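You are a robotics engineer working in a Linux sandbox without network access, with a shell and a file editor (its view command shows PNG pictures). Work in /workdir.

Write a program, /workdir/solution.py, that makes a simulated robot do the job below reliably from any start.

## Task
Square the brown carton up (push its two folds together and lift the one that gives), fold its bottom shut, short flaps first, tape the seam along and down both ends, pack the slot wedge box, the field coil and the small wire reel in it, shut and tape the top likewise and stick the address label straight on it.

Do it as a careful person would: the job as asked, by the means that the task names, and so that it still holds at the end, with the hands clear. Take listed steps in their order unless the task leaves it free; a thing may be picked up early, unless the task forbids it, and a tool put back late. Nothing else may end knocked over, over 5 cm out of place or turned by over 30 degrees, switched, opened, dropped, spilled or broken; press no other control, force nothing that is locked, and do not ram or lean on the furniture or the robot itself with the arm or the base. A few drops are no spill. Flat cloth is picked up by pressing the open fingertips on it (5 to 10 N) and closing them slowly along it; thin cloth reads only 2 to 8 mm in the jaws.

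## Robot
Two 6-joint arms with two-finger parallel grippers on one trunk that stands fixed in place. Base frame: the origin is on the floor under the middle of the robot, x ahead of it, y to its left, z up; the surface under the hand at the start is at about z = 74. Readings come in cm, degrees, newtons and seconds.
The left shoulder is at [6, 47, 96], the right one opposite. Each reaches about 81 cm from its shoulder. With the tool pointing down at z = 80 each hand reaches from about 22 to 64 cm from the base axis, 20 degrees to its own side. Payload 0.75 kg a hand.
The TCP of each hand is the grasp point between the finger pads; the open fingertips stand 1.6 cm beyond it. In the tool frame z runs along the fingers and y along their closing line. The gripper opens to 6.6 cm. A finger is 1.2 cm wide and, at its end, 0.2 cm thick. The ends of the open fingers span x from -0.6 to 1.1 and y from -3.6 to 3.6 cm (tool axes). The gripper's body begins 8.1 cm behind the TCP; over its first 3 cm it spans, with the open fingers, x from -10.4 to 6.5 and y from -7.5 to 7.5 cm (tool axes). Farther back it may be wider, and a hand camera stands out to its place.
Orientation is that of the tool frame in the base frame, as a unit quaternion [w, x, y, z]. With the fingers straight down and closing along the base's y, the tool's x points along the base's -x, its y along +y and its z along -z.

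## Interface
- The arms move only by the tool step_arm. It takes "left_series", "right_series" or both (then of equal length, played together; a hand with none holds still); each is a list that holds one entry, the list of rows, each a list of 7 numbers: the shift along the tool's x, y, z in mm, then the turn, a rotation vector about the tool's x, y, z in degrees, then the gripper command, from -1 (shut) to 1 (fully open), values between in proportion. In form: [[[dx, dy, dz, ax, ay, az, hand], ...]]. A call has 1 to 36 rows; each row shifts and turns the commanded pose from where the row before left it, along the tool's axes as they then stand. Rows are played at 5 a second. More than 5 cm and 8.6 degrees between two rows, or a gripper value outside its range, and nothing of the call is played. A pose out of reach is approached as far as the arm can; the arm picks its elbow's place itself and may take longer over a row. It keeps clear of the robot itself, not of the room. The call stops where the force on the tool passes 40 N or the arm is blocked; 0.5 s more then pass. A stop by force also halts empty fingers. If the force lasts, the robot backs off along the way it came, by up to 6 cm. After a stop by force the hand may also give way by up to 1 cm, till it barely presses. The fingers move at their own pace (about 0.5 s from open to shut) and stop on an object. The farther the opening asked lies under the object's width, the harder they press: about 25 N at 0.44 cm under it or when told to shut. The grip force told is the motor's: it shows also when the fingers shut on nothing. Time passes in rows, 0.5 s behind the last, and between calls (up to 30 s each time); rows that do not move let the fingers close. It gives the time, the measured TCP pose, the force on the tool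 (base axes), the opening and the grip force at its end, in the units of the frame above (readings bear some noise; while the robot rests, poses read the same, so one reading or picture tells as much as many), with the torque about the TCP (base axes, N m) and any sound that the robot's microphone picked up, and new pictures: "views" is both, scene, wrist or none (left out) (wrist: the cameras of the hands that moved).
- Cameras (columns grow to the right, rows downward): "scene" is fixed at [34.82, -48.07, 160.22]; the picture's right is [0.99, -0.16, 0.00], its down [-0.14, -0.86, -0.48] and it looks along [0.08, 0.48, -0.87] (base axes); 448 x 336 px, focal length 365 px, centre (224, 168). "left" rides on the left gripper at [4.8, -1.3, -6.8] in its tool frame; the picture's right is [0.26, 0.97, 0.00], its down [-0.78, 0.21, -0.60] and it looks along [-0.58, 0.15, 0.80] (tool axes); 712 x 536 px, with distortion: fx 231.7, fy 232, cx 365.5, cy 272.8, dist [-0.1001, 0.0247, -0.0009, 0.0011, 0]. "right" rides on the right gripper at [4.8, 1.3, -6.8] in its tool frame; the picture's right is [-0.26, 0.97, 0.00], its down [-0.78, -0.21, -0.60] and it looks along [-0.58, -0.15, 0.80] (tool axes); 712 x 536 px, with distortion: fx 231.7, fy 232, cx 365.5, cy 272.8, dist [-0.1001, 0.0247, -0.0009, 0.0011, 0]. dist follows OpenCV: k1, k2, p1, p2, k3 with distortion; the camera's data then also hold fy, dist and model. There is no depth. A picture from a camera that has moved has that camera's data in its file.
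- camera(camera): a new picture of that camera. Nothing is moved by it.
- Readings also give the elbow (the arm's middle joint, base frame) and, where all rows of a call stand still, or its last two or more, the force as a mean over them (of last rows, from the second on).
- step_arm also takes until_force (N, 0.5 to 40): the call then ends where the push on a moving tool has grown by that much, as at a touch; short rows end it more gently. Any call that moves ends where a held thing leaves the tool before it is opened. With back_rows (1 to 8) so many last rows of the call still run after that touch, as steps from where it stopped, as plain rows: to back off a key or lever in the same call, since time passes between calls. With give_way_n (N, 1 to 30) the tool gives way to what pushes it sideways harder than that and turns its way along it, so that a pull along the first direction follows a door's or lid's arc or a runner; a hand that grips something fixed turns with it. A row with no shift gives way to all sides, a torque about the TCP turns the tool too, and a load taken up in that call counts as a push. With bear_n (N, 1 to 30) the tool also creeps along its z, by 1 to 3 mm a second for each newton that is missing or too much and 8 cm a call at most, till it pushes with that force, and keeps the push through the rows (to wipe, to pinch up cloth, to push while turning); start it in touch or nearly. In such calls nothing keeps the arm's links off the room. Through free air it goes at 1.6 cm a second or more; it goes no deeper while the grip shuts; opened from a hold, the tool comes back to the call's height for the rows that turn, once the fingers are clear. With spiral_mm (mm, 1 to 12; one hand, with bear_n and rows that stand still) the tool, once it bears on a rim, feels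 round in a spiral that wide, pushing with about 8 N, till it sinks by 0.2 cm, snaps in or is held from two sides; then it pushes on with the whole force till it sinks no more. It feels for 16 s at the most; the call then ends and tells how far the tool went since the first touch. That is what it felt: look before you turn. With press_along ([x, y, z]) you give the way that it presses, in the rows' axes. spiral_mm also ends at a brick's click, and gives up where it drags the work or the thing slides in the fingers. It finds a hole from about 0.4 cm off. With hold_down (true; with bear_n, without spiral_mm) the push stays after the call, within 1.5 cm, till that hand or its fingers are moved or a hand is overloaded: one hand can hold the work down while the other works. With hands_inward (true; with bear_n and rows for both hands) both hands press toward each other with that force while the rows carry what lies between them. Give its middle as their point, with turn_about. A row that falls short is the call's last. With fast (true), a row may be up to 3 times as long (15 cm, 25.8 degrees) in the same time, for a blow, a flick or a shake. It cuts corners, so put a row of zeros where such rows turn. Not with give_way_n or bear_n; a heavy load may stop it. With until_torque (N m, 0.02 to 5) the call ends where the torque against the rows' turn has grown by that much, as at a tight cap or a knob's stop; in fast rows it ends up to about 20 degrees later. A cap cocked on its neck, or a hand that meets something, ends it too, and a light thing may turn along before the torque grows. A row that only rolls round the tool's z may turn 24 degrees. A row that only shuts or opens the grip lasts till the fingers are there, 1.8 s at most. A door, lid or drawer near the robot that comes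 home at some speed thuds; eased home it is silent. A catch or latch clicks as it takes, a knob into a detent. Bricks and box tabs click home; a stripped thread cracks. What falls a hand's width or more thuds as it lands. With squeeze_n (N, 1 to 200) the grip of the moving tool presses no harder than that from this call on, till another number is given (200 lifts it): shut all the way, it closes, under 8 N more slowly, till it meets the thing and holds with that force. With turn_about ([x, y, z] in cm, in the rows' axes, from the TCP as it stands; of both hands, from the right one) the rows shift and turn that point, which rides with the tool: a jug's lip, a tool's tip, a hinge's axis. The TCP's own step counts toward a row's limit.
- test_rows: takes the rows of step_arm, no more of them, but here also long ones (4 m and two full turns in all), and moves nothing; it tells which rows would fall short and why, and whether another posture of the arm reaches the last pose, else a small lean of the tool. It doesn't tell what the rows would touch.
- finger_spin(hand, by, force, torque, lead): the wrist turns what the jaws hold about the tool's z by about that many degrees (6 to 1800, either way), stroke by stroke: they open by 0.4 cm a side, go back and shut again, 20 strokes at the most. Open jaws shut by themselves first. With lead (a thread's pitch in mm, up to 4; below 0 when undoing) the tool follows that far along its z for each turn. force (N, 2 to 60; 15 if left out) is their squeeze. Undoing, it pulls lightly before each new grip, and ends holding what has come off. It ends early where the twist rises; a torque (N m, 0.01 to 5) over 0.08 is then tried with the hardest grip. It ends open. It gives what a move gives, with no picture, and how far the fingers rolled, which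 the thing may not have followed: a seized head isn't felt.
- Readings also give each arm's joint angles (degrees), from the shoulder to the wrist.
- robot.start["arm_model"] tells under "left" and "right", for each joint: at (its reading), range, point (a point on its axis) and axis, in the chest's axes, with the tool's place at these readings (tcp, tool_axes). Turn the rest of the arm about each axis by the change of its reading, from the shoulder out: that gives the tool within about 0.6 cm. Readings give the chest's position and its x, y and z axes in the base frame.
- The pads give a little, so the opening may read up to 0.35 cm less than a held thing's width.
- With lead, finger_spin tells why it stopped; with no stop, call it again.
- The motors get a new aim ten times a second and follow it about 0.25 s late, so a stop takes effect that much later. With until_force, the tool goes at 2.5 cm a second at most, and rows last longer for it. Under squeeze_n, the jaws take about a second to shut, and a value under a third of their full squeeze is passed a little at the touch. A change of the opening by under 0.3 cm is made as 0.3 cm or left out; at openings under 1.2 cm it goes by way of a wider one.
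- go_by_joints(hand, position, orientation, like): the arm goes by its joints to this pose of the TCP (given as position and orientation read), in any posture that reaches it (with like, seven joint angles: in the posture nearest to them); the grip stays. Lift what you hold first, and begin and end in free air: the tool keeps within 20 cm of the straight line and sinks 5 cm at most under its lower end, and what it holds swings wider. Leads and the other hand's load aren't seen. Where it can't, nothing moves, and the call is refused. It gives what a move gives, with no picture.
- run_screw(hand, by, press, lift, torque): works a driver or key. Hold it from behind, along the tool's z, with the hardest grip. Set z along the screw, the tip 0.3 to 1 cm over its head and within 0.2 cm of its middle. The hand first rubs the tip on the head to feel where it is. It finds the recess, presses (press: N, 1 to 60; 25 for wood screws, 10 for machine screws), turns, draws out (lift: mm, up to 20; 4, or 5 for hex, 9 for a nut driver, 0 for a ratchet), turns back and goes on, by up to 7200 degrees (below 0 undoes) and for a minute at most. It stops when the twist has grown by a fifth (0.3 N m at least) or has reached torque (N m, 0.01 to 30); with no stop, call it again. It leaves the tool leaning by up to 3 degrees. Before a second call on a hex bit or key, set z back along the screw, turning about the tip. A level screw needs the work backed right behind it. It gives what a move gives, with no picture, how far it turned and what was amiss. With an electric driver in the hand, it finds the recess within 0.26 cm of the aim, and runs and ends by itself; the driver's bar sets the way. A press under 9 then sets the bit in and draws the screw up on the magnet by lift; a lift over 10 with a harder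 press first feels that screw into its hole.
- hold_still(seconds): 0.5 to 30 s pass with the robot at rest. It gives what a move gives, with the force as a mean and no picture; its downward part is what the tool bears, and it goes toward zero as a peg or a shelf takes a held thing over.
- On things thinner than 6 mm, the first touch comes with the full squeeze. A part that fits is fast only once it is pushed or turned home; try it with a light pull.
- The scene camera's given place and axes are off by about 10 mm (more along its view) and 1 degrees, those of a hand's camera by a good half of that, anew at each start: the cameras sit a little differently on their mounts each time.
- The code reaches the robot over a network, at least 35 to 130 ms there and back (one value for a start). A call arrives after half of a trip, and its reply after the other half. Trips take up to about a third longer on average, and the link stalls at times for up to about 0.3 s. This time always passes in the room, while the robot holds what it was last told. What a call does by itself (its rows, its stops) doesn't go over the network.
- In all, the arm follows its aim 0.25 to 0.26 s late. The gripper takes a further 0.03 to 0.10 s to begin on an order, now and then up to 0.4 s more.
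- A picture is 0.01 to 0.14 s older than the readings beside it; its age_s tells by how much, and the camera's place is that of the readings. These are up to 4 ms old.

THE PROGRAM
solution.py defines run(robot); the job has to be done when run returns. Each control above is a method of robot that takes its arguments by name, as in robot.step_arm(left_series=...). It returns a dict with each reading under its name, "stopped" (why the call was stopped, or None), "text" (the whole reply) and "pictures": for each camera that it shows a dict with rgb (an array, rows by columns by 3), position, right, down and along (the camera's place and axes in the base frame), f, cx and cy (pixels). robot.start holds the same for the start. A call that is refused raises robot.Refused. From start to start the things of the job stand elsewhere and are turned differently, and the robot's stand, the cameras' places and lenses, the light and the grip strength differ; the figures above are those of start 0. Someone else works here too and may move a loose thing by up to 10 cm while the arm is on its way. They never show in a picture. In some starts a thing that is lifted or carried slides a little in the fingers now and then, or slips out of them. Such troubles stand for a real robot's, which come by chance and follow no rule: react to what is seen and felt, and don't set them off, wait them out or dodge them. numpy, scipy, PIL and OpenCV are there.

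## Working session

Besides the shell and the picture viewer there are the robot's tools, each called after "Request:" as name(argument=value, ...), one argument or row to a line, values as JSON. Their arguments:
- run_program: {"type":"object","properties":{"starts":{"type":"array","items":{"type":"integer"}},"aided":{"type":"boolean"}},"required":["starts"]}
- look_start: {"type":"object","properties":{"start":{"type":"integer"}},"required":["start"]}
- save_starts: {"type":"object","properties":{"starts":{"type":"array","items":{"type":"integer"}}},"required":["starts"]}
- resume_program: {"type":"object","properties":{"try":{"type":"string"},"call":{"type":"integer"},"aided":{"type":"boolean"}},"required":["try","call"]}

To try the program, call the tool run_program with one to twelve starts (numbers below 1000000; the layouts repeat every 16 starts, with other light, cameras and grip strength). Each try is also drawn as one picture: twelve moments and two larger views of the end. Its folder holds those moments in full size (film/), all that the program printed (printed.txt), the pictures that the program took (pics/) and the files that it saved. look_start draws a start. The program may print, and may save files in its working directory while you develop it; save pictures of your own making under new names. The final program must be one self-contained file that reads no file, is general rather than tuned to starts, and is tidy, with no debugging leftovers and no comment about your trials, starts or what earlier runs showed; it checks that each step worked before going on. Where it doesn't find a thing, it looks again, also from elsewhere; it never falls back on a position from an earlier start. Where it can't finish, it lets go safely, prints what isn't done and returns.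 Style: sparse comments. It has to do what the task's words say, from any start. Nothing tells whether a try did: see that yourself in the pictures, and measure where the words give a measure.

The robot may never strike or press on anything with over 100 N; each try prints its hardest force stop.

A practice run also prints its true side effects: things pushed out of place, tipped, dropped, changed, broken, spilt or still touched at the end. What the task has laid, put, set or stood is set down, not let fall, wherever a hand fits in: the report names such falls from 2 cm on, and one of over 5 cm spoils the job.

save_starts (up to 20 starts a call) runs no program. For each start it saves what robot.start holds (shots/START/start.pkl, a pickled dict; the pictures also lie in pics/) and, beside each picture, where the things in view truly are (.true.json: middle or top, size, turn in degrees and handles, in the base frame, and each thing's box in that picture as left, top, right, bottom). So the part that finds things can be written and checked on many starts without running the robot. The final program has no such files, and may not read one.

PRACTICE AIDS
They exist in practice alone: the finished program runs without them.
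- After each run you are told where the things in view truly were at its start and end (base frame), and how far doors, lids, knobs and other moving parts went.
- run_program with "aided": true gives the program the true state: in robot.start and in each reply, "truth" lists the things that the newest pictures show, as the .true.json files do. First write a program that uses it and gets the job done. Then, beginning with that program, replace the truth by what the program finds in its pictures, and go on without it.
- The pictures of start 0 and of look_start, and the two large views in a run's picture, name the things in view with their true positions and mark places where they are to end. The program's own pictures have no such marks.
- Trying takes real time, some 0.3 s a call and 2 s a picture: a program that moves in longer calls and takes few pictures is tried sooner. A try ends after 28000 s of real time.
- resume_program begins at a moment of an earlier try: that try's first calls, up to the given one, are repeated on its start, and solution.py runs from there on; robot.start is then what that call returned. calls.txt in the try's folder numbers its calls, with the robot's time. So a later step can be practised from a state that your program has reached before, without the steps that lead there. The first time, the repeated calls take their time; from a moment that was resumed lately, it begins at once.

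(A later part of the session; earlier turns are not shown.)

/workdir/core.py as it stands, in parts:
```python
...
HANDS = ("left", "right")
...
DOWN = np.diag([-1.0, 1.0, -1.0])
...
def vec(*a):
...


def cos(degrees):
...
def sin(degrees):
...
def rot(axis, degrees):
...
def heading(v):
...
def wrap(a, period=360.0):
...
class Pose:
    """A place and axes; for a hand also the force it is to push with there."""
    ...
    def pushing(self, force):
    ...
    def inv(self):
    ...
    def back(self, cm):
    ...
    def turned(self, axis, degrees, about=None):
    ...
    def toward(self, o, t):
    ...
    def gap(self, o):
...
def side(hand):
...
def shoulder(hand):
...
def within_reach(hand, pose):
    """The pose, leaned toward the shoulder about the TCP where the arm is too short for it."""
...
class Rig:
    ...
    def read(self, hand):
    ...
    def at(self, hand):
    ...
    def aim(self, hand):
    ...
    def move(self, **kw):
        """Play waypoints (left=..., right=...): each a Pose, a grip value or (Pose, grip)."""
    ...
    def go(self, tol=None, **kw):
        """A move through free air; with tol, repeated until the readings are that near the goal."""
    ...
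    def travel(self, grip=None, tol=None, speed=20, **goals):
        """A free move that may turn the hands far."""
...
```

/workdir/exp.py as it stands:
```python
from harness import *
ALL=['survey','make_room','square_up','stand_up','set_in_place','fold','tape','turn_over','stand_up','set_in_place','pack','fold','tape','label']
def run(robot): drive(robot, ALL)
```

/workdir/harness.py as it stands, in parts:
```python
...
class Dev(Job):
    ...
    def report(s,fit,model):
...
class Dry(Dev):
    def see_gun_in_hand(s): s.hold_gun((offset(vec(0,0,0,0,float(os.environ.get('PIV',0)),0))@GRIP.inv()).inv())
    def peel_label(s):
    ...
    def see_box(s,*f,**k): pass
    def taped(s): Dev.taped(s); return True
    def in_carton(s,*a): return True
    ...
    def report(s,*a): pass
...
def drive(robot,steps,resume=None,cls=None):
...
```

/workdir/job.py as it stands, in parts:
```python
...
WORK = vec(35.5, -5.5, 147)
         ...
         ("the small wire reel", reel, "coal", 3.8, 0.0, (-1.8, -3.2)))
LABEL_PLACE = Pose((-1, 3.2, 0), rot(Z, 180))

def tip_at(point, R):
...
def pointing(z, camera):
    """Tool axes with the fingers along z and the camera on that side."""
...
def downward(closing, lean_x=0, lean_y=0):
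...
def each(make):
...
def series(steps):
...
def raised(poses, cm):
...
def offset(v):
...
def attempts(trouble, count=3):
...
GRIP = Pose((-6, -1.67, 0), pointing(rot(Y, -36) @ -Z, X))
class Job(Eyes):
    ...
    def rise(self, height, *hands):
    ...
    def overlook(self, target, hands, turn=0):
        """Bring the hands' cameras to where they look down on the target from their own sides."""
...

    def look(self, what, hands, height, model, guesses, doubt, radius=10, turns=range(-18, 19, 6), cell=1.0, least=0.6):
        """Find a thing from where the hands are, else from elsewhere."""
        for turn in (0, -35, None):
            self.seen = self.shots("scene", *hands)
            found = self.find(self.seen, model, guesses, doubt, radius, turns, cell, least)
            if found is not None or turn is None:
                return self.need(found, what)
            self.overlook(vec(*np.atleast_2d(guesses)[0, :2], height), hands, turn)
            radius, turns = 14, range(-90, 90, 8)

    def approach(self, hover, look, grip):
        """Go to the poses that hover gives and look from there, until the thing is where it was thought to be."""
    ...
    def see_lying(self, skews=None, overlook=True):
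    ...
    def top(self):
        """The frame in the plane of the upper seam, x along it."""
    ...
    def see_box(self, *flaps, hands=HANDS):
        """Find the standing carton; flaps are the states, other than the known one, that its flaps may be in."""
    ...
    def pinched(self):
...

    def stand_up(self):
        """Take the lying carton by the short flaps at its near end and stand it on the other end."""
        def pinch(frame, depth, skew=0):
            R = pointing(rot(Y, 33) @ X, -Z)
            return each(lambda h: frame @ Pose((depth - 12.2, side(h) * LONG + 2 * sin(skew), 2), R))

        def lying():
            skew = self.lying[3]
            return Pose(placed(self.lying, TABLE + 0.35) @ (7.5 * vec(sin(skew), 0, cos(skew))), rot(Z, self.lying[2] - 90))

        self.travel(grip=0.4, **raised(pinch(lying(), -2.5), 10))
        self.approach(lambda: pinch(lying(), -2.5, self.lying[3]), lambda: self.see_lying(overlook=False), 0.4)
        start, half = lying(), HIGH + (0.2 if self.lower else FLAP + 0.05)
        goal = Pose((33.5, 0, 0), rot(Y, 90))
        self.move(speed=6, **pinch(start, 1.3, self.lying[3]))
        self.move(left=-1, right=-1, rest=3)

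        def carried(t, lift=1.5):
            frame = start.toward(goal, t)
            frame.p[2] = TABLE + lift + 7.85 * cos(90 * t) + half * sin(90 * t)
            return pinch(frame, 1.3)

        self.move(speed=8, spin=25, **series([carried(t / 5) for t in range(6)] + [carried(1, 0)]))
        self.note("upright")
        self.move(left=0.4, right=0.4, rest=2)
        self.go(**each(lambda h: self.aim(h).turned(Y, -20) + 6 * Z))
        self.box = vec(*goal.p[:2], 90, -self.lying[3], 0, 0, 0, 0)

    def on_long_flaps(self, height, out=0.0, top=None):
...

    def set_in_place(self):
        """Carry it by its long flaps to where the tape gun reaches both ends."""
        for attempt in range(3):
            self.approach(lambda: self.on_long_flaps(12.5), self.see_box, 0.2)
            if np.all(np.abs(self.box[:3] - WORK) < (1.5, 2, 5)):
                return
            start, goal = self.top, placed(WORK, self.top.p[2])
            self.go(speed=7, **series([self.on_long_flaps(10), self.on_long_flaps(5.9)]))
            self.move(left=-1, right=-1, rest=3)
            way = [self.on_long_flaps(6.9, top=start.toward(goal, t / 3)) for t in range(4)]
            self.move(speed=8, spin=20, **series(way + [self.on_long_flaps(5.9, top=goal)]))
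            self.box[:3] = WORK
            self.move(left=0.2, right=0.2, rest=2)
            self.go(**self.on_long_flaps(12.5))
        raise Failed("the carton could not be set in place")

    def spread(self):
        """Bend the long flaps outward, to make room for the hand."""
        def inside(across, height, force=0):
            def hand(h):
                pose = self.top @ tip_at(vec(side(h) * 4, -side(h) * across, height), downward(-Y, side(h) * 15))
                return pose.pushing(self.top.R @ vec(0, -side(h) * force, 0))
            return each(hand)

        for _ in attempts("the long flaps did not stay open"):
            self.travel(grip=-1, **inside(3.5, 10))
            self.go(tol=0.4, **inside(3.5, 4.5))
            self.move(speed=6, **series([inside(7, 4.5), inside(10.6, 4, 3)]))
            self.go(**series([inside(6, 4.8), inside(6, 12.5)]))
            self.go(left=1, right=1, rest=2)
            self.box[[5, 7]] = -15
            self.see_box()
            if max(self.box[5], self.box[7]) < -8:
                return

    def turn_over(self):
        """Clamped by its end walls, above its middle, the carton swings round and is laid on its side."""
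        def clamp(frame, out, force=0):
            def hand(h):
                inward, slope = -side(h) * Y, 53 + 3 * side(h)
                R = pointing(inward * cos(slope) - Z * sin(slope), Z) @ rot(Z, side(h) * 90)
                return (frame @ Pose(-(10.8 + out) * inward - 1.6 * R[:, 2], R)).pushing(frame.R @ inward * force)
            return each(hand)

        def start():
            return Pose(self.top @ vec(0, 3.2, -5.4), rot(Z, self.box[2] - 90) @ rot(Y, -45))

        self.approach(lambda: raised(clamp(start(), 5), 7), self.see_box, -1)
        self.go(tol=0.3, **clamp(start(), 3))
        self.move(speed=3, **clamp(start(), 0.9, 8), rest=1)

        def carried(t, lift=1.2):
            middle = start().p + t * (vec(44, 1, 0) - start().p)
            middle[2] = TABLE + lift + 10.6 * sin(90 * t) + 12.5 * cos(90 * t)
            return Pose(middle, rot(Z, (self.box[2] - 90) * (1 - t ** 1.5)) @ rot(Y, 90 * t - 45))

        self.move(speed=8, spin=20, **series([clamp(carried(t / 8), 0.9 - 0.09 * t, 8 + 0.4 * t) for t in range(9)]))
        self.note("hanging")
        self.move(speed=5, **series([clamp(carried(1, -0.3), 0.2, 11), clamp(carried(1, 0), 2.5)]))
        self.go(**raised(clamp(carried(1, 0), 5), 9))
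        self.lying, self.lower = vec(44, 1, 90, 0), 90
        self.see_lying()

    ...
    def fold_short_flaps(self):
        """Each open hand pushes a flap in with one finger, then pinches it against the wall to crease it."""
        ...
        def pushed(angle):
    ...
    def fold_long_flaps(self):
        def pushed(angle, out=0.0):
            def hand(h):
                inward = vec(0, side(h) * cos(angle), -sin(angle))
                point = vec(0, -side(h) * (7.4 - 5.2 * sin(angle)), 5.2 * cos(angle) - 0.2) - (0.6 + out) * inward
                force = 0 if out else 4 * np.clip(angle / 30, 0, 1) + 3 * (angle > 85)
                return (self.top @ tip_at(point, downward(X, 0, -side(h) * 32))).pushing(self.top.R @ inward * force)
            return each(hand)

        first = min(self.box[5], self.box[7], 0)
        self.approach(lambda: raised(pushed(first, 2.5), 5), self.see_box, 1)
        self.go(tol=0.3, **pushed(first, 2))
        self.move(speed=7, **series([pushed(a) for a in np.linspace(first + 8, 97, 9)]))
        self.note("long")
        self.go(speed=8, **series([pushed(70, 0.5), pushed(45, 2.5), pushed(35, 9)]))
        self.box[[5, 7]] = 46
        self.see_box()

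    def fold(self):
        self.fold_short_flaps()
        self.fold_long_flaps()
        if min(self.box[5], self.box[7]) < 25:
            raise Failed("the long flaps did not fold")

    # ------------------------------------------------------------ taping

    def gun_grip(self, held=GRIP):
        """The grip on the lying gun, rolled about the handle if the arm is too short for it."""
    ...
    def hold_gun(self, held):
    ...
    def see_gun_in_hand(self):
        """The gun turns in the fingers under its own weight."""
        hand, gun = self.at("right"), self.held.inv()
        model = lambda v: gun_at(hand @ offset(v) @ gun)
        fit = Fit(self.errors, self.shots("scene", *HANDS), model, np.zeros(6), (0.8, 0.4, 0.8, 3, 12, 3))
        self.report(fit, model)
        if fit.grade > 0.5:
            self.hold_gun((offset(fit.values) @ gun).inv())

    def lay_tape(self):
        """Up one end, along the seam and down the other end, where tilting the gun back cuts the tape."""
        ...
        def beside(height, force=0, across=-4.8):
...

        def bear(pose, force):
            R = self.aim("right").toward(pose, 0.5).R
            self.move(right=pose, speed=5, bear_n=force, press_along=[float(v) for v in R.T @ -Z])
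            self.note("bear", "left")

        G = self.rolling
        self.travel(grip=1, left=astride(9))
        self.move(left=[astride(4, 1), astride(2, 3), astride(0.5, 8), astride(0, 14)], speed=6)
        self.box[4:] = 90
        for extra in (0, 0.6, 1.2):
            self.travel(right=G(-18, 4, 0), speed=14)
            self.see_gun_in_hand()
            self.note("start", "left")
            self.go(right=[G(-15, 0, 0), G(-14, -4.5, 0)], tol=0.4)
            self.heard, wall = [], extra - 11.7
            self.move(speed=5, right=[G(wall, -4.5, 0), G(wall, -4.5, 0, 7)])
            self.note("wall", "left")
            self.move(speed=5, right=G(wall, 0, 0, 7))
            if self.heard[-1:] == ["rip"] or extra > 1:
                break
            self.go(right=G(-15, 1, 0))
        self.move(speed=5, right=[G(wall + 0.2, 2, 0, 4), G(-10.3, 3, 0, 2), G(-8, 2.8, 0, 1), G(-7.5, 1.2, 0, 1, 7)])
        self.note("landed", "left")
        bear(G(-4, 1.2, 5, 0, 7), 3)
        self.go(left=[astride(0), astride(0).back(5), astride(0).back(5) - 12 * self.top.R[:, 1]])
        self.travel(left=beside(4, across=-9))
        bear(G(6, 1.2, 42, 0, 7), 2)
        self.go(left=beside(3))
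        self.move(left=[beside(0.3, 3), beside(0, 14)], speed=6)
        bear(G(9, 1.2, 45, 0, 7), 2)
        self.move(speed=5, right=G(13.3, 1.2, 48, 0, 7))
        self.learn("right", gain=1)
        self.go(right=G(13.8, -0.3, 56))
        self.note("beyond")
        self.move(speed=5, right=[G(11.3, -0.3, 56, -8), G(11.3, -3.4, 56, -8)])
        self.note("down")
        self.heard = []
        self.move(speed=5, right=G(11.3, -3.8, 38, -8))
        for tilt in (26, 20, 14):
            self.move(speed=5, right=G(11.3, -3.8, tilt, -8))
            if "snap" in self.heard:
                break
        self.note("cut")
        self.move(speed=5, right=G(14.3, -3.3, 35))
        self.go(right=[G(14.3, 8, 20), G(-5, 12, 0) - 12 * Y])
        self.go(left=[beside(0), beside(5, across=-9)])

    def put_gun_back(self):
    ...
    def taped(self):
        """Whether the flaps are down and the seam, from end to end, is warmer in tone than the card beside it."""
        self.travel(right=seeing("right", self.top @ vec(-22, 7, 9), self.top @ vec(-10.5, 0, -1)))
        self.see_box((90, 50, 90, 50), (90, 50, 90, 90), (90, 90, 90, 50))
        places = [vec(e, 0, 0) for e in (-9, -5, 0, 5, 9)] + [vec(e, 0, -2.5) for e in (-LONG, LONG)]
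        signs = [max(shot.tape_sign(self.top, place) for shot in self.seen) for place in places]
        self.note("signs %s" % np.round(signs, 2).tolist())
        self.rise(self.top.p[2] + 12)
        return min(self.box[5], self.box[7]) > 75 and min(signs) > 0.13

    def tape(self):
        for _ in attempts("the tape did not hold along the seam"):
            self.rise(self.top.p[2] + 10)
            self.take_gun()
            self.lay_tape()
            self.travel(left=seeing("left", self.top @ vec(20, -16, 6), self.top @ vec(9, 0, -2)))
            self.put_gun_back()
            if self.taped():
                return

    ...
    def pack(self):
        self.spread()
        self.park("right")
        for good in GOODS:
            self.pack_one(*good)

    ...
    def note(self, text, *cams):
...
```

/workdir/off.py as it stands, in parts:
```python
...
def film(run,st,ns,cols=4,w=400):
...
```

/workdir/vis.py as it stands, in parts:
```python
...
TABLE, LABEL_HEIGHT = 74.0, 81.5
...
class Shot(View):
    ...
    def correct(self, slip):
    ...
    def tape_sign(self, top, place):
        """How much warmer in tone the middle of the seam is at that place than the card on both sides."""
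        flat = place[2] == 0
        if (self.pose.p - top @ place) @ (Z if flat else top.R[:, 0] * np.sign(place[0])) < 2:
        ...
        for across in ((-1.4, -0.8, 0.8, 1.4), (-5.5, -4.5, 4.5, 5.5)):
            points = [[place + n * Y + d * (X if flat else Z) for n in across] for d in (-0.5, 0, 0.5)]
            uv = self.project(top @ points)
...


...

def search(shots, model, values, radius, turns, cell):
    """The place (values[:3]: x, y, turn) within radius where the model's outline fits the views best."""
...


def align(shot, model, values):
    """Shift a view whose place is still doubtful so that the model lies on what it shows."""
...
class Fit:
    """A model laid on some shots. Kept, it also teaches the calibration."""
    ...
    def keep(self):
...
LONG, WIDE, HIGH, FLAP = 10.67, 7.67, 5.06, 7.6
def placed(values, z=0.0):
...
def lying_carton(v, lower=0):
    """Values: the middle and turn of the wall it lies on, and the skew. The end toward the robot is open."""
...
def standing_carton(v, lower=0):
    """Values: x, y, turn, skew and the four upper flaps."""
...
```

```bash
cd /workdir; cat > ed.py <<'EOF'
def sub(f, a, b, n=1):
    s=open(f).read(); assert s.count(a)>=1, (f,a); assert n!=1 or s.count(a)==1, (f,a,s.count(a)); open(f,'w').write(s.replace(a,b))
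def method(f, name, text):
    """replace a method of a class by text"""
    import re
    s=open(f).read(); m=re.search(r'    def %s\(.*?(?=\n\n    (?:def |# ---|@)|\n\n\n|\Z)'%name, s, re.S); assert m, name
    open(f,'w').write(s[:m.start()]+text.strip('\n')+s[m.end():])
EOF
python3 - <<'EOF'
from core import *
from ed import *
p=Pose((30,2,97),DOWN); q=within_reach('right',p); print(p.gap(q), np.linalg.norm(q.back(20).p-shoulder('right')), np.linalg.norm(p.back(20).p-shoulder('right')))
p=Pose((36,4,97),DOWN); q=within_reach('right',p); print(p.gap(q), np.linalg.norm(q.back(20).p-shoulder('right')), np.linalg.norm(p.back(20).p-shoulder('right')))
sub('vis.py','for d in (-0.5, 0, 0.5)]','for d in (-0.3, 0, 0.3)]')
method('vis.py','find','''
    def match(self, shots, model, guesses, doubt, radius, turns, cell):
        for shot in shots:
            shot.correct(shot.effect @ self.errors.mean)
        rough = [s for s in shots if np.trace(s.effect @ self.errors.spread @ s.effect.T) > 12]
        values = max((search([s for s in shots if s not in rough] or shots, model, guess, radius, turns, cell)
                      for guess in np.atleast_2d(np.array(guesses, float))), key=lambda found: found[0])[1]
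        for shot in rough:
            align(shot, model, values)
        fit = Fit(self.errors, shots, model, values, doubt, reach=2.5 * cell)
        self.report(fit, model)
        return fit

    def find(self, shots, model, guesses, doubt, radius, turns, cell):
        """The model's values as the shots show them, or None."""
        fit = self.match(shots, model, guesses, doubt, radius, turns, cell)
        if fit.grade < 0.6 or fit.count < 15:
            return None
        return fit.keep() if fit.grade > 0.75 and fit.surprise < 8 + 7 * len(shots) else fit.values
''')
sub('job.py',', cell=1.0, least=0.6):',', cell=1.0):')
sub('job.py','radius, turns, cell, least)','radius, turns, cell)')
method('job.py','stand_up','''
    def stands(self):
        shots, turns = self.shots("scene", *HANDS), range(-24, 25, 8)
        up = self.match(shots, lambda v: standing_carton(v, self.lower), self.box, BOX_DOUBT, 12, turns, 1.0)
        down = self.match(shots, lambda v: lying_carton(v, self.lower), self.lying, (3, 3, 10, 12), 12, turns, 1.0)
        return up.grade > down.grade

    def stand_up(self):
        """Take the lying carton by the short flaps at its near end and stand it on the other end."""
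        def pinch(frame, skew=0, back=0):
            R = pointing(rot(Y, 33) @ X, -Z)
            return each(lambda h: frame @ Pose((-10.9, side(h) * LONG + 2 * sin(skew), 2), R).back(back))

        def lying():
            skew = self.lying[3]
            return Pose(placed(self.lying, TABLE + 0.35) @ (7.5 * vec(sin(skew), 0, cos(skew))), rot(Z, self.lying[2] - 90))

        def carried(t, lift=1.5):
            frame = lying().toward(goal, t)
            frame.p[2] = TABLE + lift + 7.85 * cos(90 * t) + (HIGH + (0.2 if self.lower else FLAP + 0.05)) * sin(90 * t)
            return pinch(frame)

        goal = Pose((33.5, -1, 0), rot(Y, 90))
        for _ in attempts("the carton could not be stood up"):
            self.travel(grip=0.4, **raised(pinch(lying(), 0, 4.5), 8))
            self.approach(lambda: pinch(lying(), self.lying[3], 4.5), lambda: self.see_lying(overlook=False), 0.4)
            self.go(tol=0.3, **pinch(lying(), self.lying[3], 4.5))
            self.move(speed=6, **pinch(lying(), self.lying[3]))
            self.move(left=-1, right=-1, rest=3)
            held = self.pinched()
            if held:
                held = self.move(speed=8, spin=25, **series([carried(t / 5) for t in range(6)] + [carried(1, 0)]))
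            held = held and self.pinched()
            self.note("upright")
            self.move(left=0.4, right=0.4, rest=2)
            self.go(**each(lambda h: self.aim(h).turned(Y, -20 * held) + 6 * Z))
            self.box = vec(*goal.p[:2], 90, -self.lying[3], 0, 0, 0, 0)
            if held:
                return
            self.rise(103)
            self.overlook(vec(40, 0, TABLE + 8), HANDS)
            if self.stands():
                return
            self.see_lying()
''')
sub('job.py','''guesses,
                             (3, 3, 10, 5, 15, 15, 15, 15))''','''guesses, BOX_DOUBT)''')
sub('job.py','LABEL_PLACE = ','BOX_DOUBT = (3, 3, 10, 5, 15, 15, 15, 15)\nLABEL_PLACE = ')
method('job.py','set_in_place','''
    def set_in_place(self):
        """Carry it by its long flaps to where the tape gun reaches both ends."""
        for _ in attempts("the carton could not be set in place", 5):
            self.approach(lambda: self.on_long_flaps(12.5), self.see_box, 0.2)
            if np.all(np.abs(self.box[:3] - WORK) < (1.5, 1.8, 5)):
                return
            start, goal = self.top, placed(WORK, self.top.p[2])
            self.go(speed=7, **series([self.on_long_flaps(10), self.on_long_flaps(5.9)]))
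            self.move(left=-1, right=-1, rest=3)
            if self.pinched():
                way = [self.on_long_flaps(6.9, top=start.toward(goal, t / 3)) for t in range(4)]
                self.move(speed=8, spin=20, **series(way + [self.on_long_flaps(5.9, top=goal)]))
                done = np.clip(wrap(heading(-self.at("left").R[:, 1]) - 90 - self.box[2]) / (WORK[2] - self.box[2]), 0, 1)
                self.box[:3] += done * (WORK - self.box[:3])
            self.move(left=0.2, right=0.2, rest=2)
            self.rise(self.top.p[2] + 12.5)
''')
method('job.py','spread','''
    def spread(self):
        """Bend the long flaps outward, to make room for the hand."""
        def inside(angle, height=0.0, force=0):
            def hand(h):
                tip = vec(0, -side(h) * (5.1 + FLAP * sin(angle)), FLAP * cos(angle) - 1.5 + height)
                push = force * vec(0, -side(h) * cos(angle), -sin(angle))
                return (self.top @ tip_at(tip, downward(X, 0, -side(h) * 28))).pushing(self.top.R @ push)
            return each(hand)

        for _ in attempts("the long flaps did not stay open"):
            self.travel(grip=1, **inside(-3, 7))
            self.go(tol=0.4, **inside(-3, 3))
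            self.move(speed=6, **series([inside(-3), inside(8), inside(20, 0, 1), inside(32, 0, 2), inside(46, 0, 2)]))
            self.note("spread")
            self.go(**series([inside(25, 1), inside(12, 7)]))
            self.box[[5, 7]] = -15
            self.see_box()
            if max(self.box[5], self.box[7]) < -10:
                return
''')
sub('job.py','vec(0, 3.2, -5.4)','vec(0, 3.2, -4.2)')
sub('job.py','''def carried(t, lift=1.2):
            middle = start().p + t * (vec(44, 1, 0) - start().p)
            middle[2] = TABLE + lift + 10.6 * sin(90 * t) + 12.5 * cos(90 * t)''','''def carried(t, lift=2.2):
            middle = start().p + t * (vec(46, 1, 0) - start().p)
            middle[2] = TABLE + lift + 10.6 * sin(90 * t) + 13 * cos(90 * t)''')
sub('job.py','vec(44, 1, 90, 0), 90','vec(45, 1, 90, 0), 90')
sub('job.py','''        first = min(self.box[5], self.box[7], 0)
        self.approach(lambda: raised(pushed(first, 2.5), 5), self.see_box, 1)
''','''        first, (one, other) = min(self.box[5], self.box[7], 0), self.box[[5, 7]]
        self.approach(lambda: raised(pushed(first, 2.5), 5),
                      lambda: self.see_box(*[(a, one, b, other) for a, b in ((0, 0), (0, 90), (90, 0))]), 1)
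        if min(self.box[4], self.box[6]) < 55:
            return
''')
sub('job.py','''        self.box[[5, 7]] = 46
        self.see_box()
''','''        self.box[[5, 7]] = 46
        self.see_box((90, 0, 90, 0), (90, 0, 90, 46), (90, 46, 90, 0))
''')
method('job.py','fold','''
    def fold(self):
        for _ in attempts("the flaps did not fold", 4):
            if min(self.box[4], self.box[6]) < 55:
                self.fold_short_flaps()
            self.fold_long_flaps()
            if min(self.box[4], self.box[6]) >= 55 and min(self.box[5], self.box[7]) > 25:
                return
''')
sub('job.py','''        if fit.grade > 0.5:
            self.hold_gun((offset(fit.values) @ gun).inv())
''','''        if fit.grade > 0.4:
            self.hold_gun((offset(fit.values) @ gun).inv())
        return min(GRIP.gap(self.held)[1] / 16, 1)
''')
sub('job.py','''"""The gun turns in the fingers under its own weight."""''','''"""The gun turns in the fingers under its own weight; gives how loosely it sits, from 0 to 1."""''')
sub('job.py','            self.see_gun_in_hand()','            loose = self.see_gun_in_hand()')
sub('job.py','''        def bear(pose, force):
            R = self.aim("right").toward(pose, 0.5).R
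            self.move(right=pose, speed=5, bear_n=force,''','''        def bear(pose, force, rest=0):
            R = self.aim("right").toward(pose, 0.5).R
            self.move(right=pose, speed=5, rest=rest, bear_n=force,''')
sub('job.py','''G(-8, 2.8, 0, 1), G(-7.5, 1.2, 0, 1, 7)])
        self.note("landed", "left")
        bear(G(-4, 1.2, 5, 0, 7), 3)
''','''G(-8, 2.8, 0, 1)])
        self.heard = []
        self.move(speed=5, right=G(-7.5, 1.2, 0, 1, 7))
        for force in (3, 6, 9):
            if not self.heard:
                bear(G(-7.5, 1.2, 0, 1, 7), force, 2)
        self.note("landed", "left")
        bear(G(-4, 1.2, 5, 0, 7), 5)
''')
sub('job.py','''        self.go(right=G(13.8, -0.3, 56))
        self.note("beyond")
        self.move(speed=5, right=[G(11.3, -0.3, 56, -8), G(11.3, -3.4, 56, -8)])
        self.note("down")
        self.heard = []
        self.move(speed=5, right=G(11.3, -3.8, 38, -8))
''','''        self.go(right=G(13.8 - 1.3 * loose, 1.3 * loose - 0.3, 56))
        self.note("beyond")
        self.move(speed=5, right=[G(11.3, 1.3 * loose - 0.3, 56, -8), G(11.3, loose - 3.4, 56, -8)])
        self.note("down")
        whole, self.heard = "snap" not in self.heard, []
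        self.move(speed=5, right=G(11.3, 0.5 * loose - 3.8, 38, -8))
''')
sub('job.py','''        self.go(right=[G(14.3, 8, 20), G(-5, 12, 0) - 12 * Y])
        self.go(left=[beside(0), beside(5, across=-9)])
''','''        self.go(right=[G(14.3, 6, 35), G(-5, 10, 10) - 12 * Y])
        self.go(left=[beside(0), beside(5, across=-9)])
        return whole
''')
sub('job.py','''[vec(e, 0, 0) for e in (-9, -5, 0, 5, 9)] + [vec(e, 0, -2.5) for e in (-LONG, LONG)]''','''[vec(e, 0, 0) for e in np.linspace(-9.5, 9.5, 11)] + [vec(e, 0, z) for e in (-LONG, LONG) for z in (-1.2, -3)]''')
sub('job.py','''            self.lay_tape()
''','''            whole = self.lay_tape()
''')
sub('job.py','if self.taped():','if self.taped() and whole:')
sub('harness.py','''@GRIP.inv()).inv())''','''@GRIP.inv()).inv()); return min(abs(float(os.environ.get('PIV',0)))/16,1)''')
sub('harness.py',"""    def taped(s): Dev""","""    def pinched(s): return True
    def taped(s): Dev""")
EOF
grep -n "done = np.clip" -B3 -A3 job.py; python3 dry.py 8; PIV=-19 python3 dry.py 8
```

```text
(np.float64(0.0), np.float64(0.0)) 58.463663928973865 58.463663928973865
(np.float64(0.0), np.float64(9.0)) 59.760046372952544 62.78534860936905
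313-            if self.pinched():
314-                way = [self.on_long_flaps(6.9, top=start.toward(goal, t / 3)) for t in range(4)]
315-                self.move(speed=8, spin=20, **series(way + [self.on_long_flaps(5.9, top=goal)]))
316:                done = np.clip(wrap(heading(-self.at("left").R[:, 1]) - 90 - self.box[2]) / (WORK[2] - self.box[2]), 0, 1)
317-                self.box[:3] += done * (WORK - self.box[:3])
318-            self.move(left=0.2, right=0.2, rest=2)
319-            self.rise(self.top.p[2] + 12.5)
dry ok: calls 299 rows 2113
dry ok: calls 299 rows 2111DRY call 1 left room/pos/q 49.27050438009505 [41.7 31.1 98.5] [23.   7.1 95.6  2.  76.7 22.5] jump 2 q2 -13
DRY call 1 left room/pos/q 49.27050438009505 [41.7 31.1 98.5] [23.   7.1 95.6  2.  76.7 22.5] jump 2 q2 -13
```

```bash
cd /workdir; python3 - <<'EOF'
from ed import *
method('job.py','set_in_place','''
    def set_in_place(self):
        """Carry it by its long flaps to where the tape gun reaches both ends."""
        for _ in attempts("the carton could not be set in place", 5):
            if np.all(np.abs(self.box[:3] - WORK) < (1.5, 1.8, 5)):
                return
            self.approach(lambda: self.on_long_flaps(12.5), self.see_box, 0.2)
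            start, goal = self.top, placed(WORK, self.top.p[2])
            self.go(speed=7, **series([self.on_long_flaps(10), self.on_long_flaps(5.9)]))
            self.move(left=-1, right=-1, rest=3)
            if self.pinched():
                way = [self.on_long_flaps(6.9, top=start.toward(goal, t / 3)) for t in range(4)]
                self.move(speed=8, spin=20, **series(way + [self.on_long_flaps(5.9, top=goal)]))
                now = self.at("left") @ way[0]["left"].inv() @ start
                self.box[:3] = *now.p[:2], heading(now.R[:, 0]) % 360
            self.move(left=0.2, right=0.2, rest=2)
            self.rise(self.top.p[2] + 11)
            self.see_box()
''')
sub('job.py','''    def fold(self):
''','''    def fold(self):
        self.set_in_place()
''')
sub('job.py','''        self.spread()
''','''        self.set_in_place()
        self.spread()
''')
EOF
python3 dry.py 8; PIV=-19 python3 dry.py 8;  python3 dry.py 3
```

```text
dry ok: calls 297 rows 2087
dry ok: calls 297 rows 2085
dry ok: calls 297 rows 2087
DRY call 1 left room/pos/q 49.27050438009505 [41.7 31.1 98.5] [23.   7.1 95.6  2.  76.7 22.5] jump 2 q2 -13
DRY call 1 left room/pos/q 49.27050438009505 [41.7 31.1 98.5] [23.   7.1 95.6  2.  76.7 22.5] jump 2 q2 -13
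DRY call 1 left room/pos/q 49.71746162163484 [42.8 31.6 97.9] [21.8  8.9 94.3  2.  76.3 21.4] jump 2 q2 -13
```

```bash
cd /workdir; cat > exp.py <<'EOF'
from harness import *
ALL=['survey','make_room','square_up','stand_up','set_in_place','fold','tape','turn_over','stand_up','set_in_place','pack','fold','tape','label']
def run(robot): drive(robot, ALL[10:], resume=('079_start23','set_in_place2'))
EOF
python3 dry.py 7; ls runs | tail -3
```

```text
dry ok: calls 331 rows 1068
079_start25
079_start26
079_start27resume at call 189
```

Request:
resume_program(
  try="079_start23",
  call=189,
  aided=true,
)

```text
start 23: the program ran to its end; ended at 444 s after 141 calls; force stops 4, the hardest at 40 N; side effects: none; picture: runs/080_start23/film.png
truly, at the start (base frame, cm): brown carton middle [43.4, 7.6, 74.2], turned -73.0 degrees; slot wedge box middle [41.4, 30.9, 76.1], turned -90.0 degrees; brown carton inside top [39.1, 6.3, 81.8], turned -73.0 degrees; field coil middle [50.4, 35.8, 76.2], turned -90.0 degrees; small wire reel middle [50.4, 26.0, 76.5], turned -90.0 degrees; address label middle [36.4, -30.2, 81.5], turned -77.0 degrees; brown carton back bottom flap middle [39.3, -9.3, 75.1], turned to 0.0 degrees (shut 90.0, open 0.0); brown carton front bottom flap middle [34.9, 5.0, 74.2], turned to 0.0 degrees (shut 90.0, open 0.0); brown carton left bottom flap middle [34.3, 8.0, 74.8], turned to 0.0 degrees (shut 90.0, open 0.0); brown carton back wall middle [47.8, -6.7, 75.1], turned to 178.0 degrees (shut 90.0, open 0.0); brown carton left wall middle [42.5, 10.5, 74.8], turned to 2.0 degrees (shut 90.0, open 0.0); packing board middle [46.2, 30.9, 74.3], turned -90.0 degrees; label feeder middle [39.6, -29.5, 77.7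], turned -77.0 degrees; brown carton back top flap middle [56.3, -4.1, 75.1], turned to 0.0 degrees (shut 90.0, open 0.0); brown carton front top flap middle [51.8, 10.2, 74.2], turned to 0.0 degrees (shut 90.0, open 0.0); brown carton left top flap middle [50.6, 13.0, 74.8], turned to 0.0 degrees (shut 90.0, open 0.0)
truly, at the end (base frame, cm): brown carton middle [36.8, -1.3, 79.2], turned -31.0 degrees; slot wedge box middle [28.5, -8.1, 76.2], turned -126.0 degrees; brown carton inside top [32.9, -7.8, 74.8], turned -31.0 degrees; field coil middle [33.7, -12.5, 76.2], turned -118.0 degrees; small wire reel middle [36.5, -5.8, 76.5], turned -33.0 degrees; address label middle [36.4, -30.2, 81.5], turned -77.0 degrees; brown carton back top flap middle [30.1, -13.6, 87.9], turned to 20.1 degrees (shut 90.0, open 0.0); brown carton front top flap middle [36.9, -1.1, 88.1], turned to -3.4 degrees (shut 90.0, open 0.0); brown carton back wall middle [29.5, -14.8, 79.2], turned to 92.5 degrees (shut 90.0, open 0.0); brown carton left top flap middle [27.3, -4.3, 84.5], turned to 81.1 degrees (shut 90.0, open 0.0); brown carton right top flap middle [39.0, -11.7, 84.0], turned to 89.4 degrees (shut 90.0, open 0.0); brown carton left wall middle [24.0, -2.5, 79.2], turned to 87.5 degrees (shut 90.0, open 0.0); brown carton right wall middle [42.3, -13.5, 79.2], turned to 87.5 degrees (shut 90.0, open 0.0); brown carton back bottom flap middle [31.4, -11.5, 74.2], turned to 90.0 degrees (shut 90.0, open 0.0); label feeder middle [39.6, -29.5, 77.7], turned -77.0 degrees; brown carton right bottom flap middle [39.0, -11.7, 74.5], turned to 89.7 degrees (shut 90.0, open 0.0)
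truly, parts that move: brown carton back bottom flap turns from 90 (shut) to 0 (open) degrees: 0 at the start, -0.4 to 90.3 on the way, 90 at the end; brown carton front bottom flap turns from 90 (shut) to 0 (open) degrees: 0 at the start, 0 to 90.3 on the way, 90 at the end; brown carton left bottom flap turns from 90 (shut) to 0 (open) degrees: 0 at the start, -0.8 to 169.5 on the way, 89.7 at the end; brown carton back wall turns from 90 (shut) to 0 (open) degrees: 178 at the start, 45 to 178 on the way, 92.5 at the end; brown carton left wall turns from 90 (shut) to 0 (open) degrees: 2 at the start, 2 to 135 on the way, 87.5 at the end; brown carton back top flap turns from 90 (shut) to 0 (open) degrees: 0 at the start, -38.8 to 36.9 on the way, 20.1 at the end; brown carton front top flap turns from 90 (shut) to 0 (open) degrees: 0 at the start, -42.5 to 2.6 on the way, -3.4 at the end; brown carton left top flap turns from 90 (shut) to 0 (open) degrees: 0 at the start, 0 to 144.3 on the way, 81.1 at the end
```

```bash
cd /workdir; cut -c1-215 runs/080_start23/log.txt | grep -vE "^#[0-9]+ mv t=[0-9.]+( \| [LR]\[[-0-9. ]+\] F\[[-0-9 ]+\] w[0-9.]+)+$" | head -70
```

```text
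>> pack2
   ~ spread #193 batf=-38.8 frtf=-42.5 | carton [39.0 2.7 79.2] yaw -33 tilt 90 lag [0.3 0.3 -0.3] [-0.2 -0.1 -0.8] 
   FIT box [195, 196, 197] [35.2 -4.2 147.1 -2.0 -0.7 -17.1 -0.2 -19.3] grade 0.88 [[170, 184], [73, 92], [242, 274]] surprise 2 TRUE [35.0 -4.1 147.4] batf=-16.5 frtf=-18.5 
   FIT box [200, 201] [41.6 30.9 -90.0] grade 0.97 [[60, 64], [76, 76]] surprise 0 TRUE slot wedg [41.4 30.9] -89
   FIT box [207, 208] [35.3 -4.2 147.2 -2.6 0.4 -15.5 -17.2 -16.6] grade 0.66 [[104, 114], [21, 76]] surprise 0 TRUE [35.0 -4.1 147.4] batf=-16.5 frtf=-18.5 
   ~ release #214 batf=-16.5 frtf=-18.5 | carton [39.0 2.6 79.2] yaw -33 tilt 90 lag [0.1 0.1 -0.3] [-0.1 0.0 -0.4] GOODS slot  [3.0 2.5 2.9]/7 field [8.5 -41.9 2.1]/0 small [3.1 -33.7 2.4]/0
   ~ packed #219 batf=-16.5 frtf=-18.5 | carton [39.0 2.6 79.2] yaw -33 tilt 90 lag [0.0 0.0 0.0] [-0.1 0.0 -0.5] GOODS slot  [3.4 2.6 2.1]/0 field [8.5 -41.9 2.1]/0 small [3.1 -33.7 2.4]/0
   ~ areas [np.float64(1.25), np.float64(8.3125)] #222 batf=-16.5 frtf=-18.5 | carton [39.0 2.6 79.2] yaw -33 tilt 90 lag [0.0 0.0 0.0] [-0.1 0.0 -0.5] 
   FIT box [224, 225] [50.6 35.8 -90.0] grade 1.00 [[38, 38], [38, 38]] surprise 0 TRUE field coi [50.4 35.8] -90
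   FIT box [231, 232] [35.1 -2.5 158.2 2.7 6.1 -9.3 -7.6 -17.1] grade 0.46 [[108, 178], [21, 103]] surprise 2 TRUE [35.0 -4.1 147.4] batf=-16.5 frtf=-18.5 
   FIT box [235, 236] [35.4 -4.1 147.4 -1.7 -0.1 -17.6 6.9 -17.1] grade 0.81 [[134, 137], [120, 175]] surprise 1 TRUE [35.0 -4.1 147.4] batf=-16.5 frtf=-18.5 
   FIT box [238, 239] [35.4 -4.2 147.9 -1.1 -0.6 -13.1 1.2 -16.3] grade 0.77 [[121, 129], [42, 82]] surprise 2 TRUE [35.0 -4.1 147.4] batf=-16.5 frtf=-18.5 
   ~ release #242 batf=-16.5 frtf=-18.5 | carton [39.0 2.6 79.2] yaw -33 tilt 90 lag [0.0 -0.1 0.3] [-0.1 0.1 -0.6] GOODS slot  [3.4 2.6 2.1]/0 field [-3.1 3.4 2.4]/7 small [3.1 -33.7 2.4]/0
   ~ packed #247 batf=-16.5 frtf=-18.5 | carton [39.0 2.6 79.2] yaw -33 tilt 90 lag [0.0 0.0 0.0] [-0.1 0.1 -0.6] GOODS slot  [3.8 2.5 2.1]/0 field [-3.0 3.4 2.2]/9 small [3.1 -33.7 2.4]/0
   ~ areas [np.float64(0.0), np.float64(14.875)] #250 batf=-16.5 frtf=-18.5 | carton [39.0 2.6 79.2] yaw -33 tilt 90 lag [0.0 0.0 0.0] [-0.1 0.1 -0.6] 
   FIT box [252, 253] [50.7 26.0 -89.1] grade 0.90 [[40, 50], [50, 50]] surprise 0 TRUE small wir [50.5 26.0] -89
   FIT box [259, 260] [35.3 -4.2 147.3 -2.2 0.2 -15.8 6.5 -18.2] grade 0.76 [[107, 115], [47, 87]] surprise 1 TRUE [35.0 -4.1 147.4] batf=-16.5 frtf=-18.5 
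   ~ release #263 batf=-16.5 frtf=-18.5 | carton [39.0 2.6 79.2] yaw -33 tilt 90 lag [-0.3 -0.1 -0.2] [-0.1 0.1 -0.6] GOODS field [-3.0 3.4 2.2]/9 small [-2.2 -3.5 3.2]/19
   ~ packed #268 batf=-16.5 frtf=-18.5 | carton [39.0 2.6 79.2] yaw -33 tilt 90 lag [0.0 0.0 0.0] [-0.1 0.1 -0.6] GOODS slot  [3.8 2.5 2.1]/0 field [-3.0 3.4 2.2]/9 small [-2.0 -3.7 2.4]/6
   ~ areas [np.float64(82.625), np.float64(59.1875)] #271 batf=-16.5 frtf=-18.5 | carton [39.0 2.6 79.2] yaw -33 tilt 90 lag [0.0 0.0 0.0] [-0.1 0.1 -0.6] 
   cpu 2.4 == checkpoint pack2 call 271
>> fold2
   FIT box [273, 274, 275] [35.3 -4.2 146.8 -2.5 -0.2 -13.4 12.8 -17.4] grade 0.89 [[107, 111], [143, 162], [57, 73]] surprise 1 TRUE [35.0 -4.1 147.4] batf=-16.5 frtf=-18.5 
   ~ in #278 frtf=-18.5 letf=119.8 ritf=119.9 | carton [39.0 2.6 79.2] yaw -33 tilt 90 lag [-0.0 0.0 -0.3] [-0.3 0.5 -0.5] 
#280 mv t=393.9 | L[27.9 2.0 82.1] F[-1 -1 -0] w2.8 | R[43.1 -9.0 82.7] F[9 10 2] w2.3 stopped in row 2 (right hand): the held thing left the tool; the commanded pose is now the measured one
#281 mv t=395.3 | L[27.7 2.2 82.1] F[1 -2 1] w2.7 | R[43.5 -9.1 82.7] F[9 10 2] w1.0 stopped in row 2 (right hand): the held thing left the tool; the commanded pose is now the measured one
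   ~ creased #282 frtf=-18.5 letf=144.3 ritf=167.5 | carton [39.0 2.7 79.2] yaw -33 tilt 90 lag [0.0 0.0 0.0] [0.0 0.0 0.0] 
   FIT box [286, 287, 288] [35.2 -4.1 146.5 -1.9 90.0 -15.0 90.0 -19.3] grade 0.94 [[258, 265], [171, 196], [196, 203]] surprise 1 TRUE [35.0 -3.8 146.8] batf=-16.5 frtf=-18.3 letf=81.1 ritf=89.6 
#291 mv t=406.2 | L[42.3 4.5 87.2] F[16 -11 -3] w6.6 | R[31.9 -7.2 90.2] F[4 6 1] w6.6 stopped in row 9 (right hand): the force on the tool passed its limit at 40 N (the readings are from after the stop); the comman
   ~ long #292 batf=36.6 letf=82.2 ritf=89.6 | carton [39.4 3.7 79.2] yaw -33 tilt 90 lag [0.0 0.0 0.0] [0.0 0.0 0.0] 
   FIT box [294, 295, 296] [34.8 -5.0 146.8 -2.7 90.0 19.6 90.0 -3.9] grade 0.91 [[256, 266], [203, 245], [167, 174]] surprise 1 TRUE [34.6 -4.8 147.2] batf=18 frtf=-3.4 letf=81.1 ritf=89.5 
   FIT box [298, 299, 300] [34.8 -5.0 146.8 -2.6 90.0 18.5 90.0 -3.9] grade 0.95 [[257, 264], [213, 231], [166, 171]] surprise 1 TRUE [34.6 -4.8 147.2] batf=18 frtf=-3.4 letf=81.1 ritf=89.5 
#302 mv t=417.1 | L[41.8 3.4 87.5] F[14 -11 -2] w6.6 | R[31.6 -8.1 90.5] F[3 6 1] w6.6 stopped in row 8 (right hand): the force on the tool passed its limit at 40 N (the readings are from after the stop); the comman
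   ~ long #303 batf=36.9 letf=82.2 ritf=89.5 | carton [38.8 2.6 79.2] yaw -32 tilt 90 lag [0.0 0.0 0.0] [0.0 0.0 0.0] 
   FIT box [305, 306, 307] [34.3 -6.0 147.6 -2.9 90.0 20.8 90.0 -3.9] grade 0.90 [[250, 256], [193, 244], [162, 169]] surprise 1 TRUE [34.1 -5.8 148.2] batf=19.4 frtf=-3.3 letf=81.1 ritf=89.5 
   FIT box [309, 310, 311] [34.3 -6.0 147.7 -2.8 90.0 20.1 90.0 -3.8] grade 0.96 [[247, 251], [197, 216], [163, 168]] surprise 1 TRUE [34.1 -5.8 148.2] batf=19.4 frtf=-3.3 letf=81.1 ritf=89.5 
#314 mv t=428.9 | L[41.8 2.5 87.1] F[14 -10 -4] w6.6 | R[31.3 -9.0 90.5] F[4 7 -0] w6.6 stopped in row 8 (right hand): the force on the tool passed its limit at 40 N (the readings are from after the stop); the comma
   ~ long #315 batf=36.4 letf=82.1 ritf=89.5 | carton [38.4 1.9 79.2] yaw -31 tilt 90 lag [0.0 0.0 0.0] [0.0 0.0 0.0] 
   FIT box [317, 318, 319] [33.8 -7.0 148.2 -2.8 90.0 20.4 90.0 -3.9] grade 0.90 [[235, 240], [193, 244], [157, 164]] surprise 1 TRUE [33.6 -6.9 148.6] batf=19.6 frtf=-3.3 letf=81.1 ritf=89.4 
   FIT box [321, 322, 323] [33.8 -7.0 148.2 -2.8 90.0 20.0 90.0 -4.1] grade 0.91 [[236, 242], [195, 243], [161, 166]] surprise 1 TRUE [33.6 -6.9 148.6] batf=19.6 frtf=-3.3 letf=81.1 ritf=89.4 
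#325 mv t=440.0 | L[40.6 1.6 87.3] F[15 -13 -3] w6.6 | R[30.8 -10.2 90.6] F[3 6 -0] w6.6 stopped in row 8 (right hand): the force on the tool passed its limit at 40 N (the readings are from after the stop); the comm
   ~ long #326 batf=36.8 letf=82.2 ritf=89.4 | carton [37.7 0.7 79.2] yaw -31 tilt 90 lag [0.0 0.0 0.0] [0.0 0.0 0.0] 
   FIT box [328, 329, 330] [33.4 -8.2 148.6 -2.7 90.0 21.2 90.0 -3.9] grade 0.89 [[236, 244], [171, 228], [156, 163]] surprise 1 TRUE [33.1 -8.0 149.0] batf=20.1 frtf=-3.4 letf=81.1 ritf=89.4 
FAILED fold the flaps did not fold 
```

View /workdir/runs/080_start23/film.png

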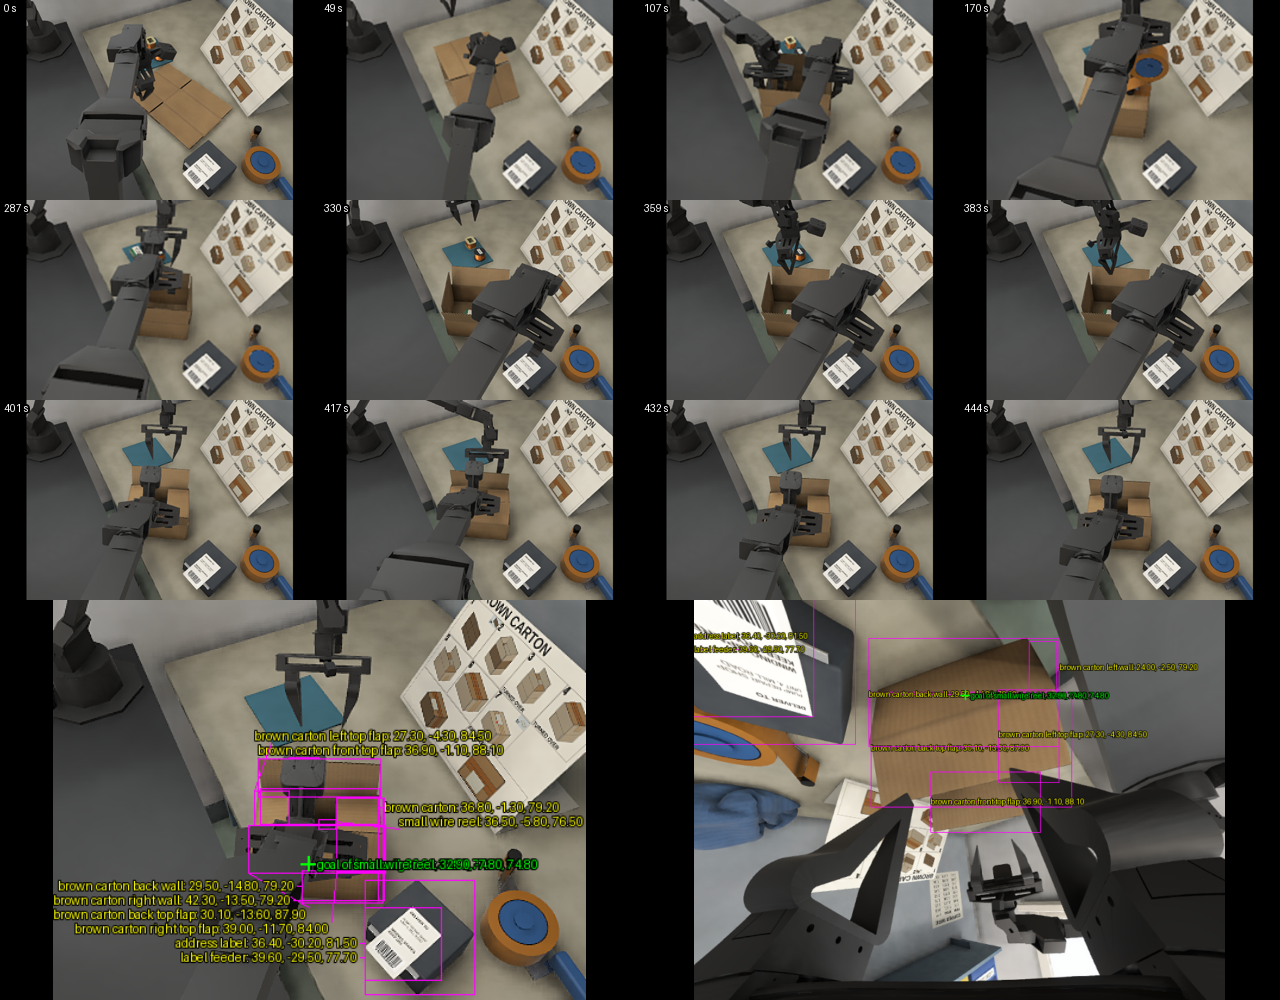

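```bash
cd /workdir; grep -E "^#(2[0-8][0-9]) " runs/080_start23/log.txt | cut -c1-110 | sed -n '5,10p;17,28p;36,48p'; python3 - <<'EOF'
from off import *
film(80,23,[214,218,242,246,263,267],3,430)
EOF
```

```text
#206 mv t=311.5 | L[31.4 -4.5 97.2] F[-12 18 -4] w4.1
#209 mv t=312.8 | L[31.6 -4.1 91.9] F[16 -24 -0] w4.1
#210 mv t=313.5 | L[31.6 -4.2 92.2] F[8 -12 -4] w4.1
#211 mv t=314.3 | L[31.3 -4.4 93.0] F[17 -24 0] w4.1
#212 mv t=315.1 | L[31.2 -4.2 92.9] F[7 -9 3] w4.1
#213 mv t=317.7 | L[31.2 -4.3 78.1] F[-1 1 4] w4.1
#228 mv t=333.8 | L[50.0 36.5 77.4] F[-10 1 6] w4.2
#229 mv t=336.2 | L[50.4 37.1 97.0] F[3 -2 -9] w4.2
#230 mv t=339.2 | L[35.5 -7.6 97.0] F[-14 19 -7] w4.2
#233 mv t=340.5 | L[35.8 -7.8 99.6] F[4 -5 -7] w4.2
#234 mv t=343.5 | L[31.5 5.9 103.8] F[8 -13 0] w4.2
#237 mv t=347.0 | L[36.2 -7.1 97.3] F[-13 20 -7] w4.2
#240 mv t=348.3 | L[36.5 -7.4 93.0] F[0 -1 2] w4.2
#241 mv t=350.9 | L[36.3 -7.3 77.5] F[-0 -1 2] w4.2
#243 mv t=353.1 | L[36.3 -7.2 77.4] F[-2 2 0] w5.4
#244 mv t=354.9 | L[36.8 -7.8 96.0] F[-8 10 -3] w5.4
#245 mv t=358.3 | L[36.0 2.0 97.9] F[12 -18 3] w6.6
#251 mv t=361.8 | L[50.1 26.7 88.4] F[-0 1 3] w6.6
#264 mv t=377.7 | L[38.6 -1.9 78.9] F[-0 -2 1] w6.1
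#265 mv t=379.4 | L[38.5 -1.8 96.6] F[1 -2 -6] w6.1
#266 mv t=382.4 | L[36.3 1.8 98.0] F[13 -18 2] w6.6
#272 mv t=386.5 | L[22.0 5.4 95.4] F[6 -14 -1] w6.6 | R[48.3 -12.3 95.5] F[-11 -9 -2] w6.6
#276 mv t=388.1 | L[22.1 5.9 90.4] F[1 -1 4] w6.6 | R[48.7 -12.4 90.6] F[-13 -11 -1] w6.6
#277 mv t=391.2 | L[28.5 1.3 82.6] F[-0 -3 6] w6.6 | R[42.5 -8.5 82.9] F[4 2 7] w6.6
#279 mv t=392.4 | L[28.2 1.7 82.1] F[9 -18 -3] w4.0 | R[42.4 -8.4 82.8] F[-3 -2 4] w4.1
#280 mv t=393.9 | L[27.9 2.0 82.1] F[-1 -1 -0] w2.8 | R[43.1 -9.0 82.7] F[9 10 2] w2.3 stopped in row 2 (right
#281 mv t=395.3 | L[27.7 2.2 82.1] F[1 -2 1] w2.7 | R[43.5 -9.1 82.7] F[9 10 2] w1.0 stopped in row 2 (right h
#283 mv t=396.4 | L[28.7 1.2 82.4] F[-6 12 4] w6.6 | R[41.8 -8.2 82.1] F[7 8 -3] w6.6
#284 mv t=398.2 | L[28.6 1.4 93.9] F[2 -2 -6] w6.6 | R[42.1 -8.3 95.0] F[2 2 -7] w6.6
#285 mv t=401.3 | L[42.5 7.2 94.6] F[-14 10 -2] w6.6 | R[27.9 -13.8 95.4] F[6 8 -1] w6.6
#289 mv t=403.2 | L[41.4 6.5 89.5] F[1 -2 5] w6.6 | R[28.0 -13.6 90.1] F[1 1 5] w6.6
```

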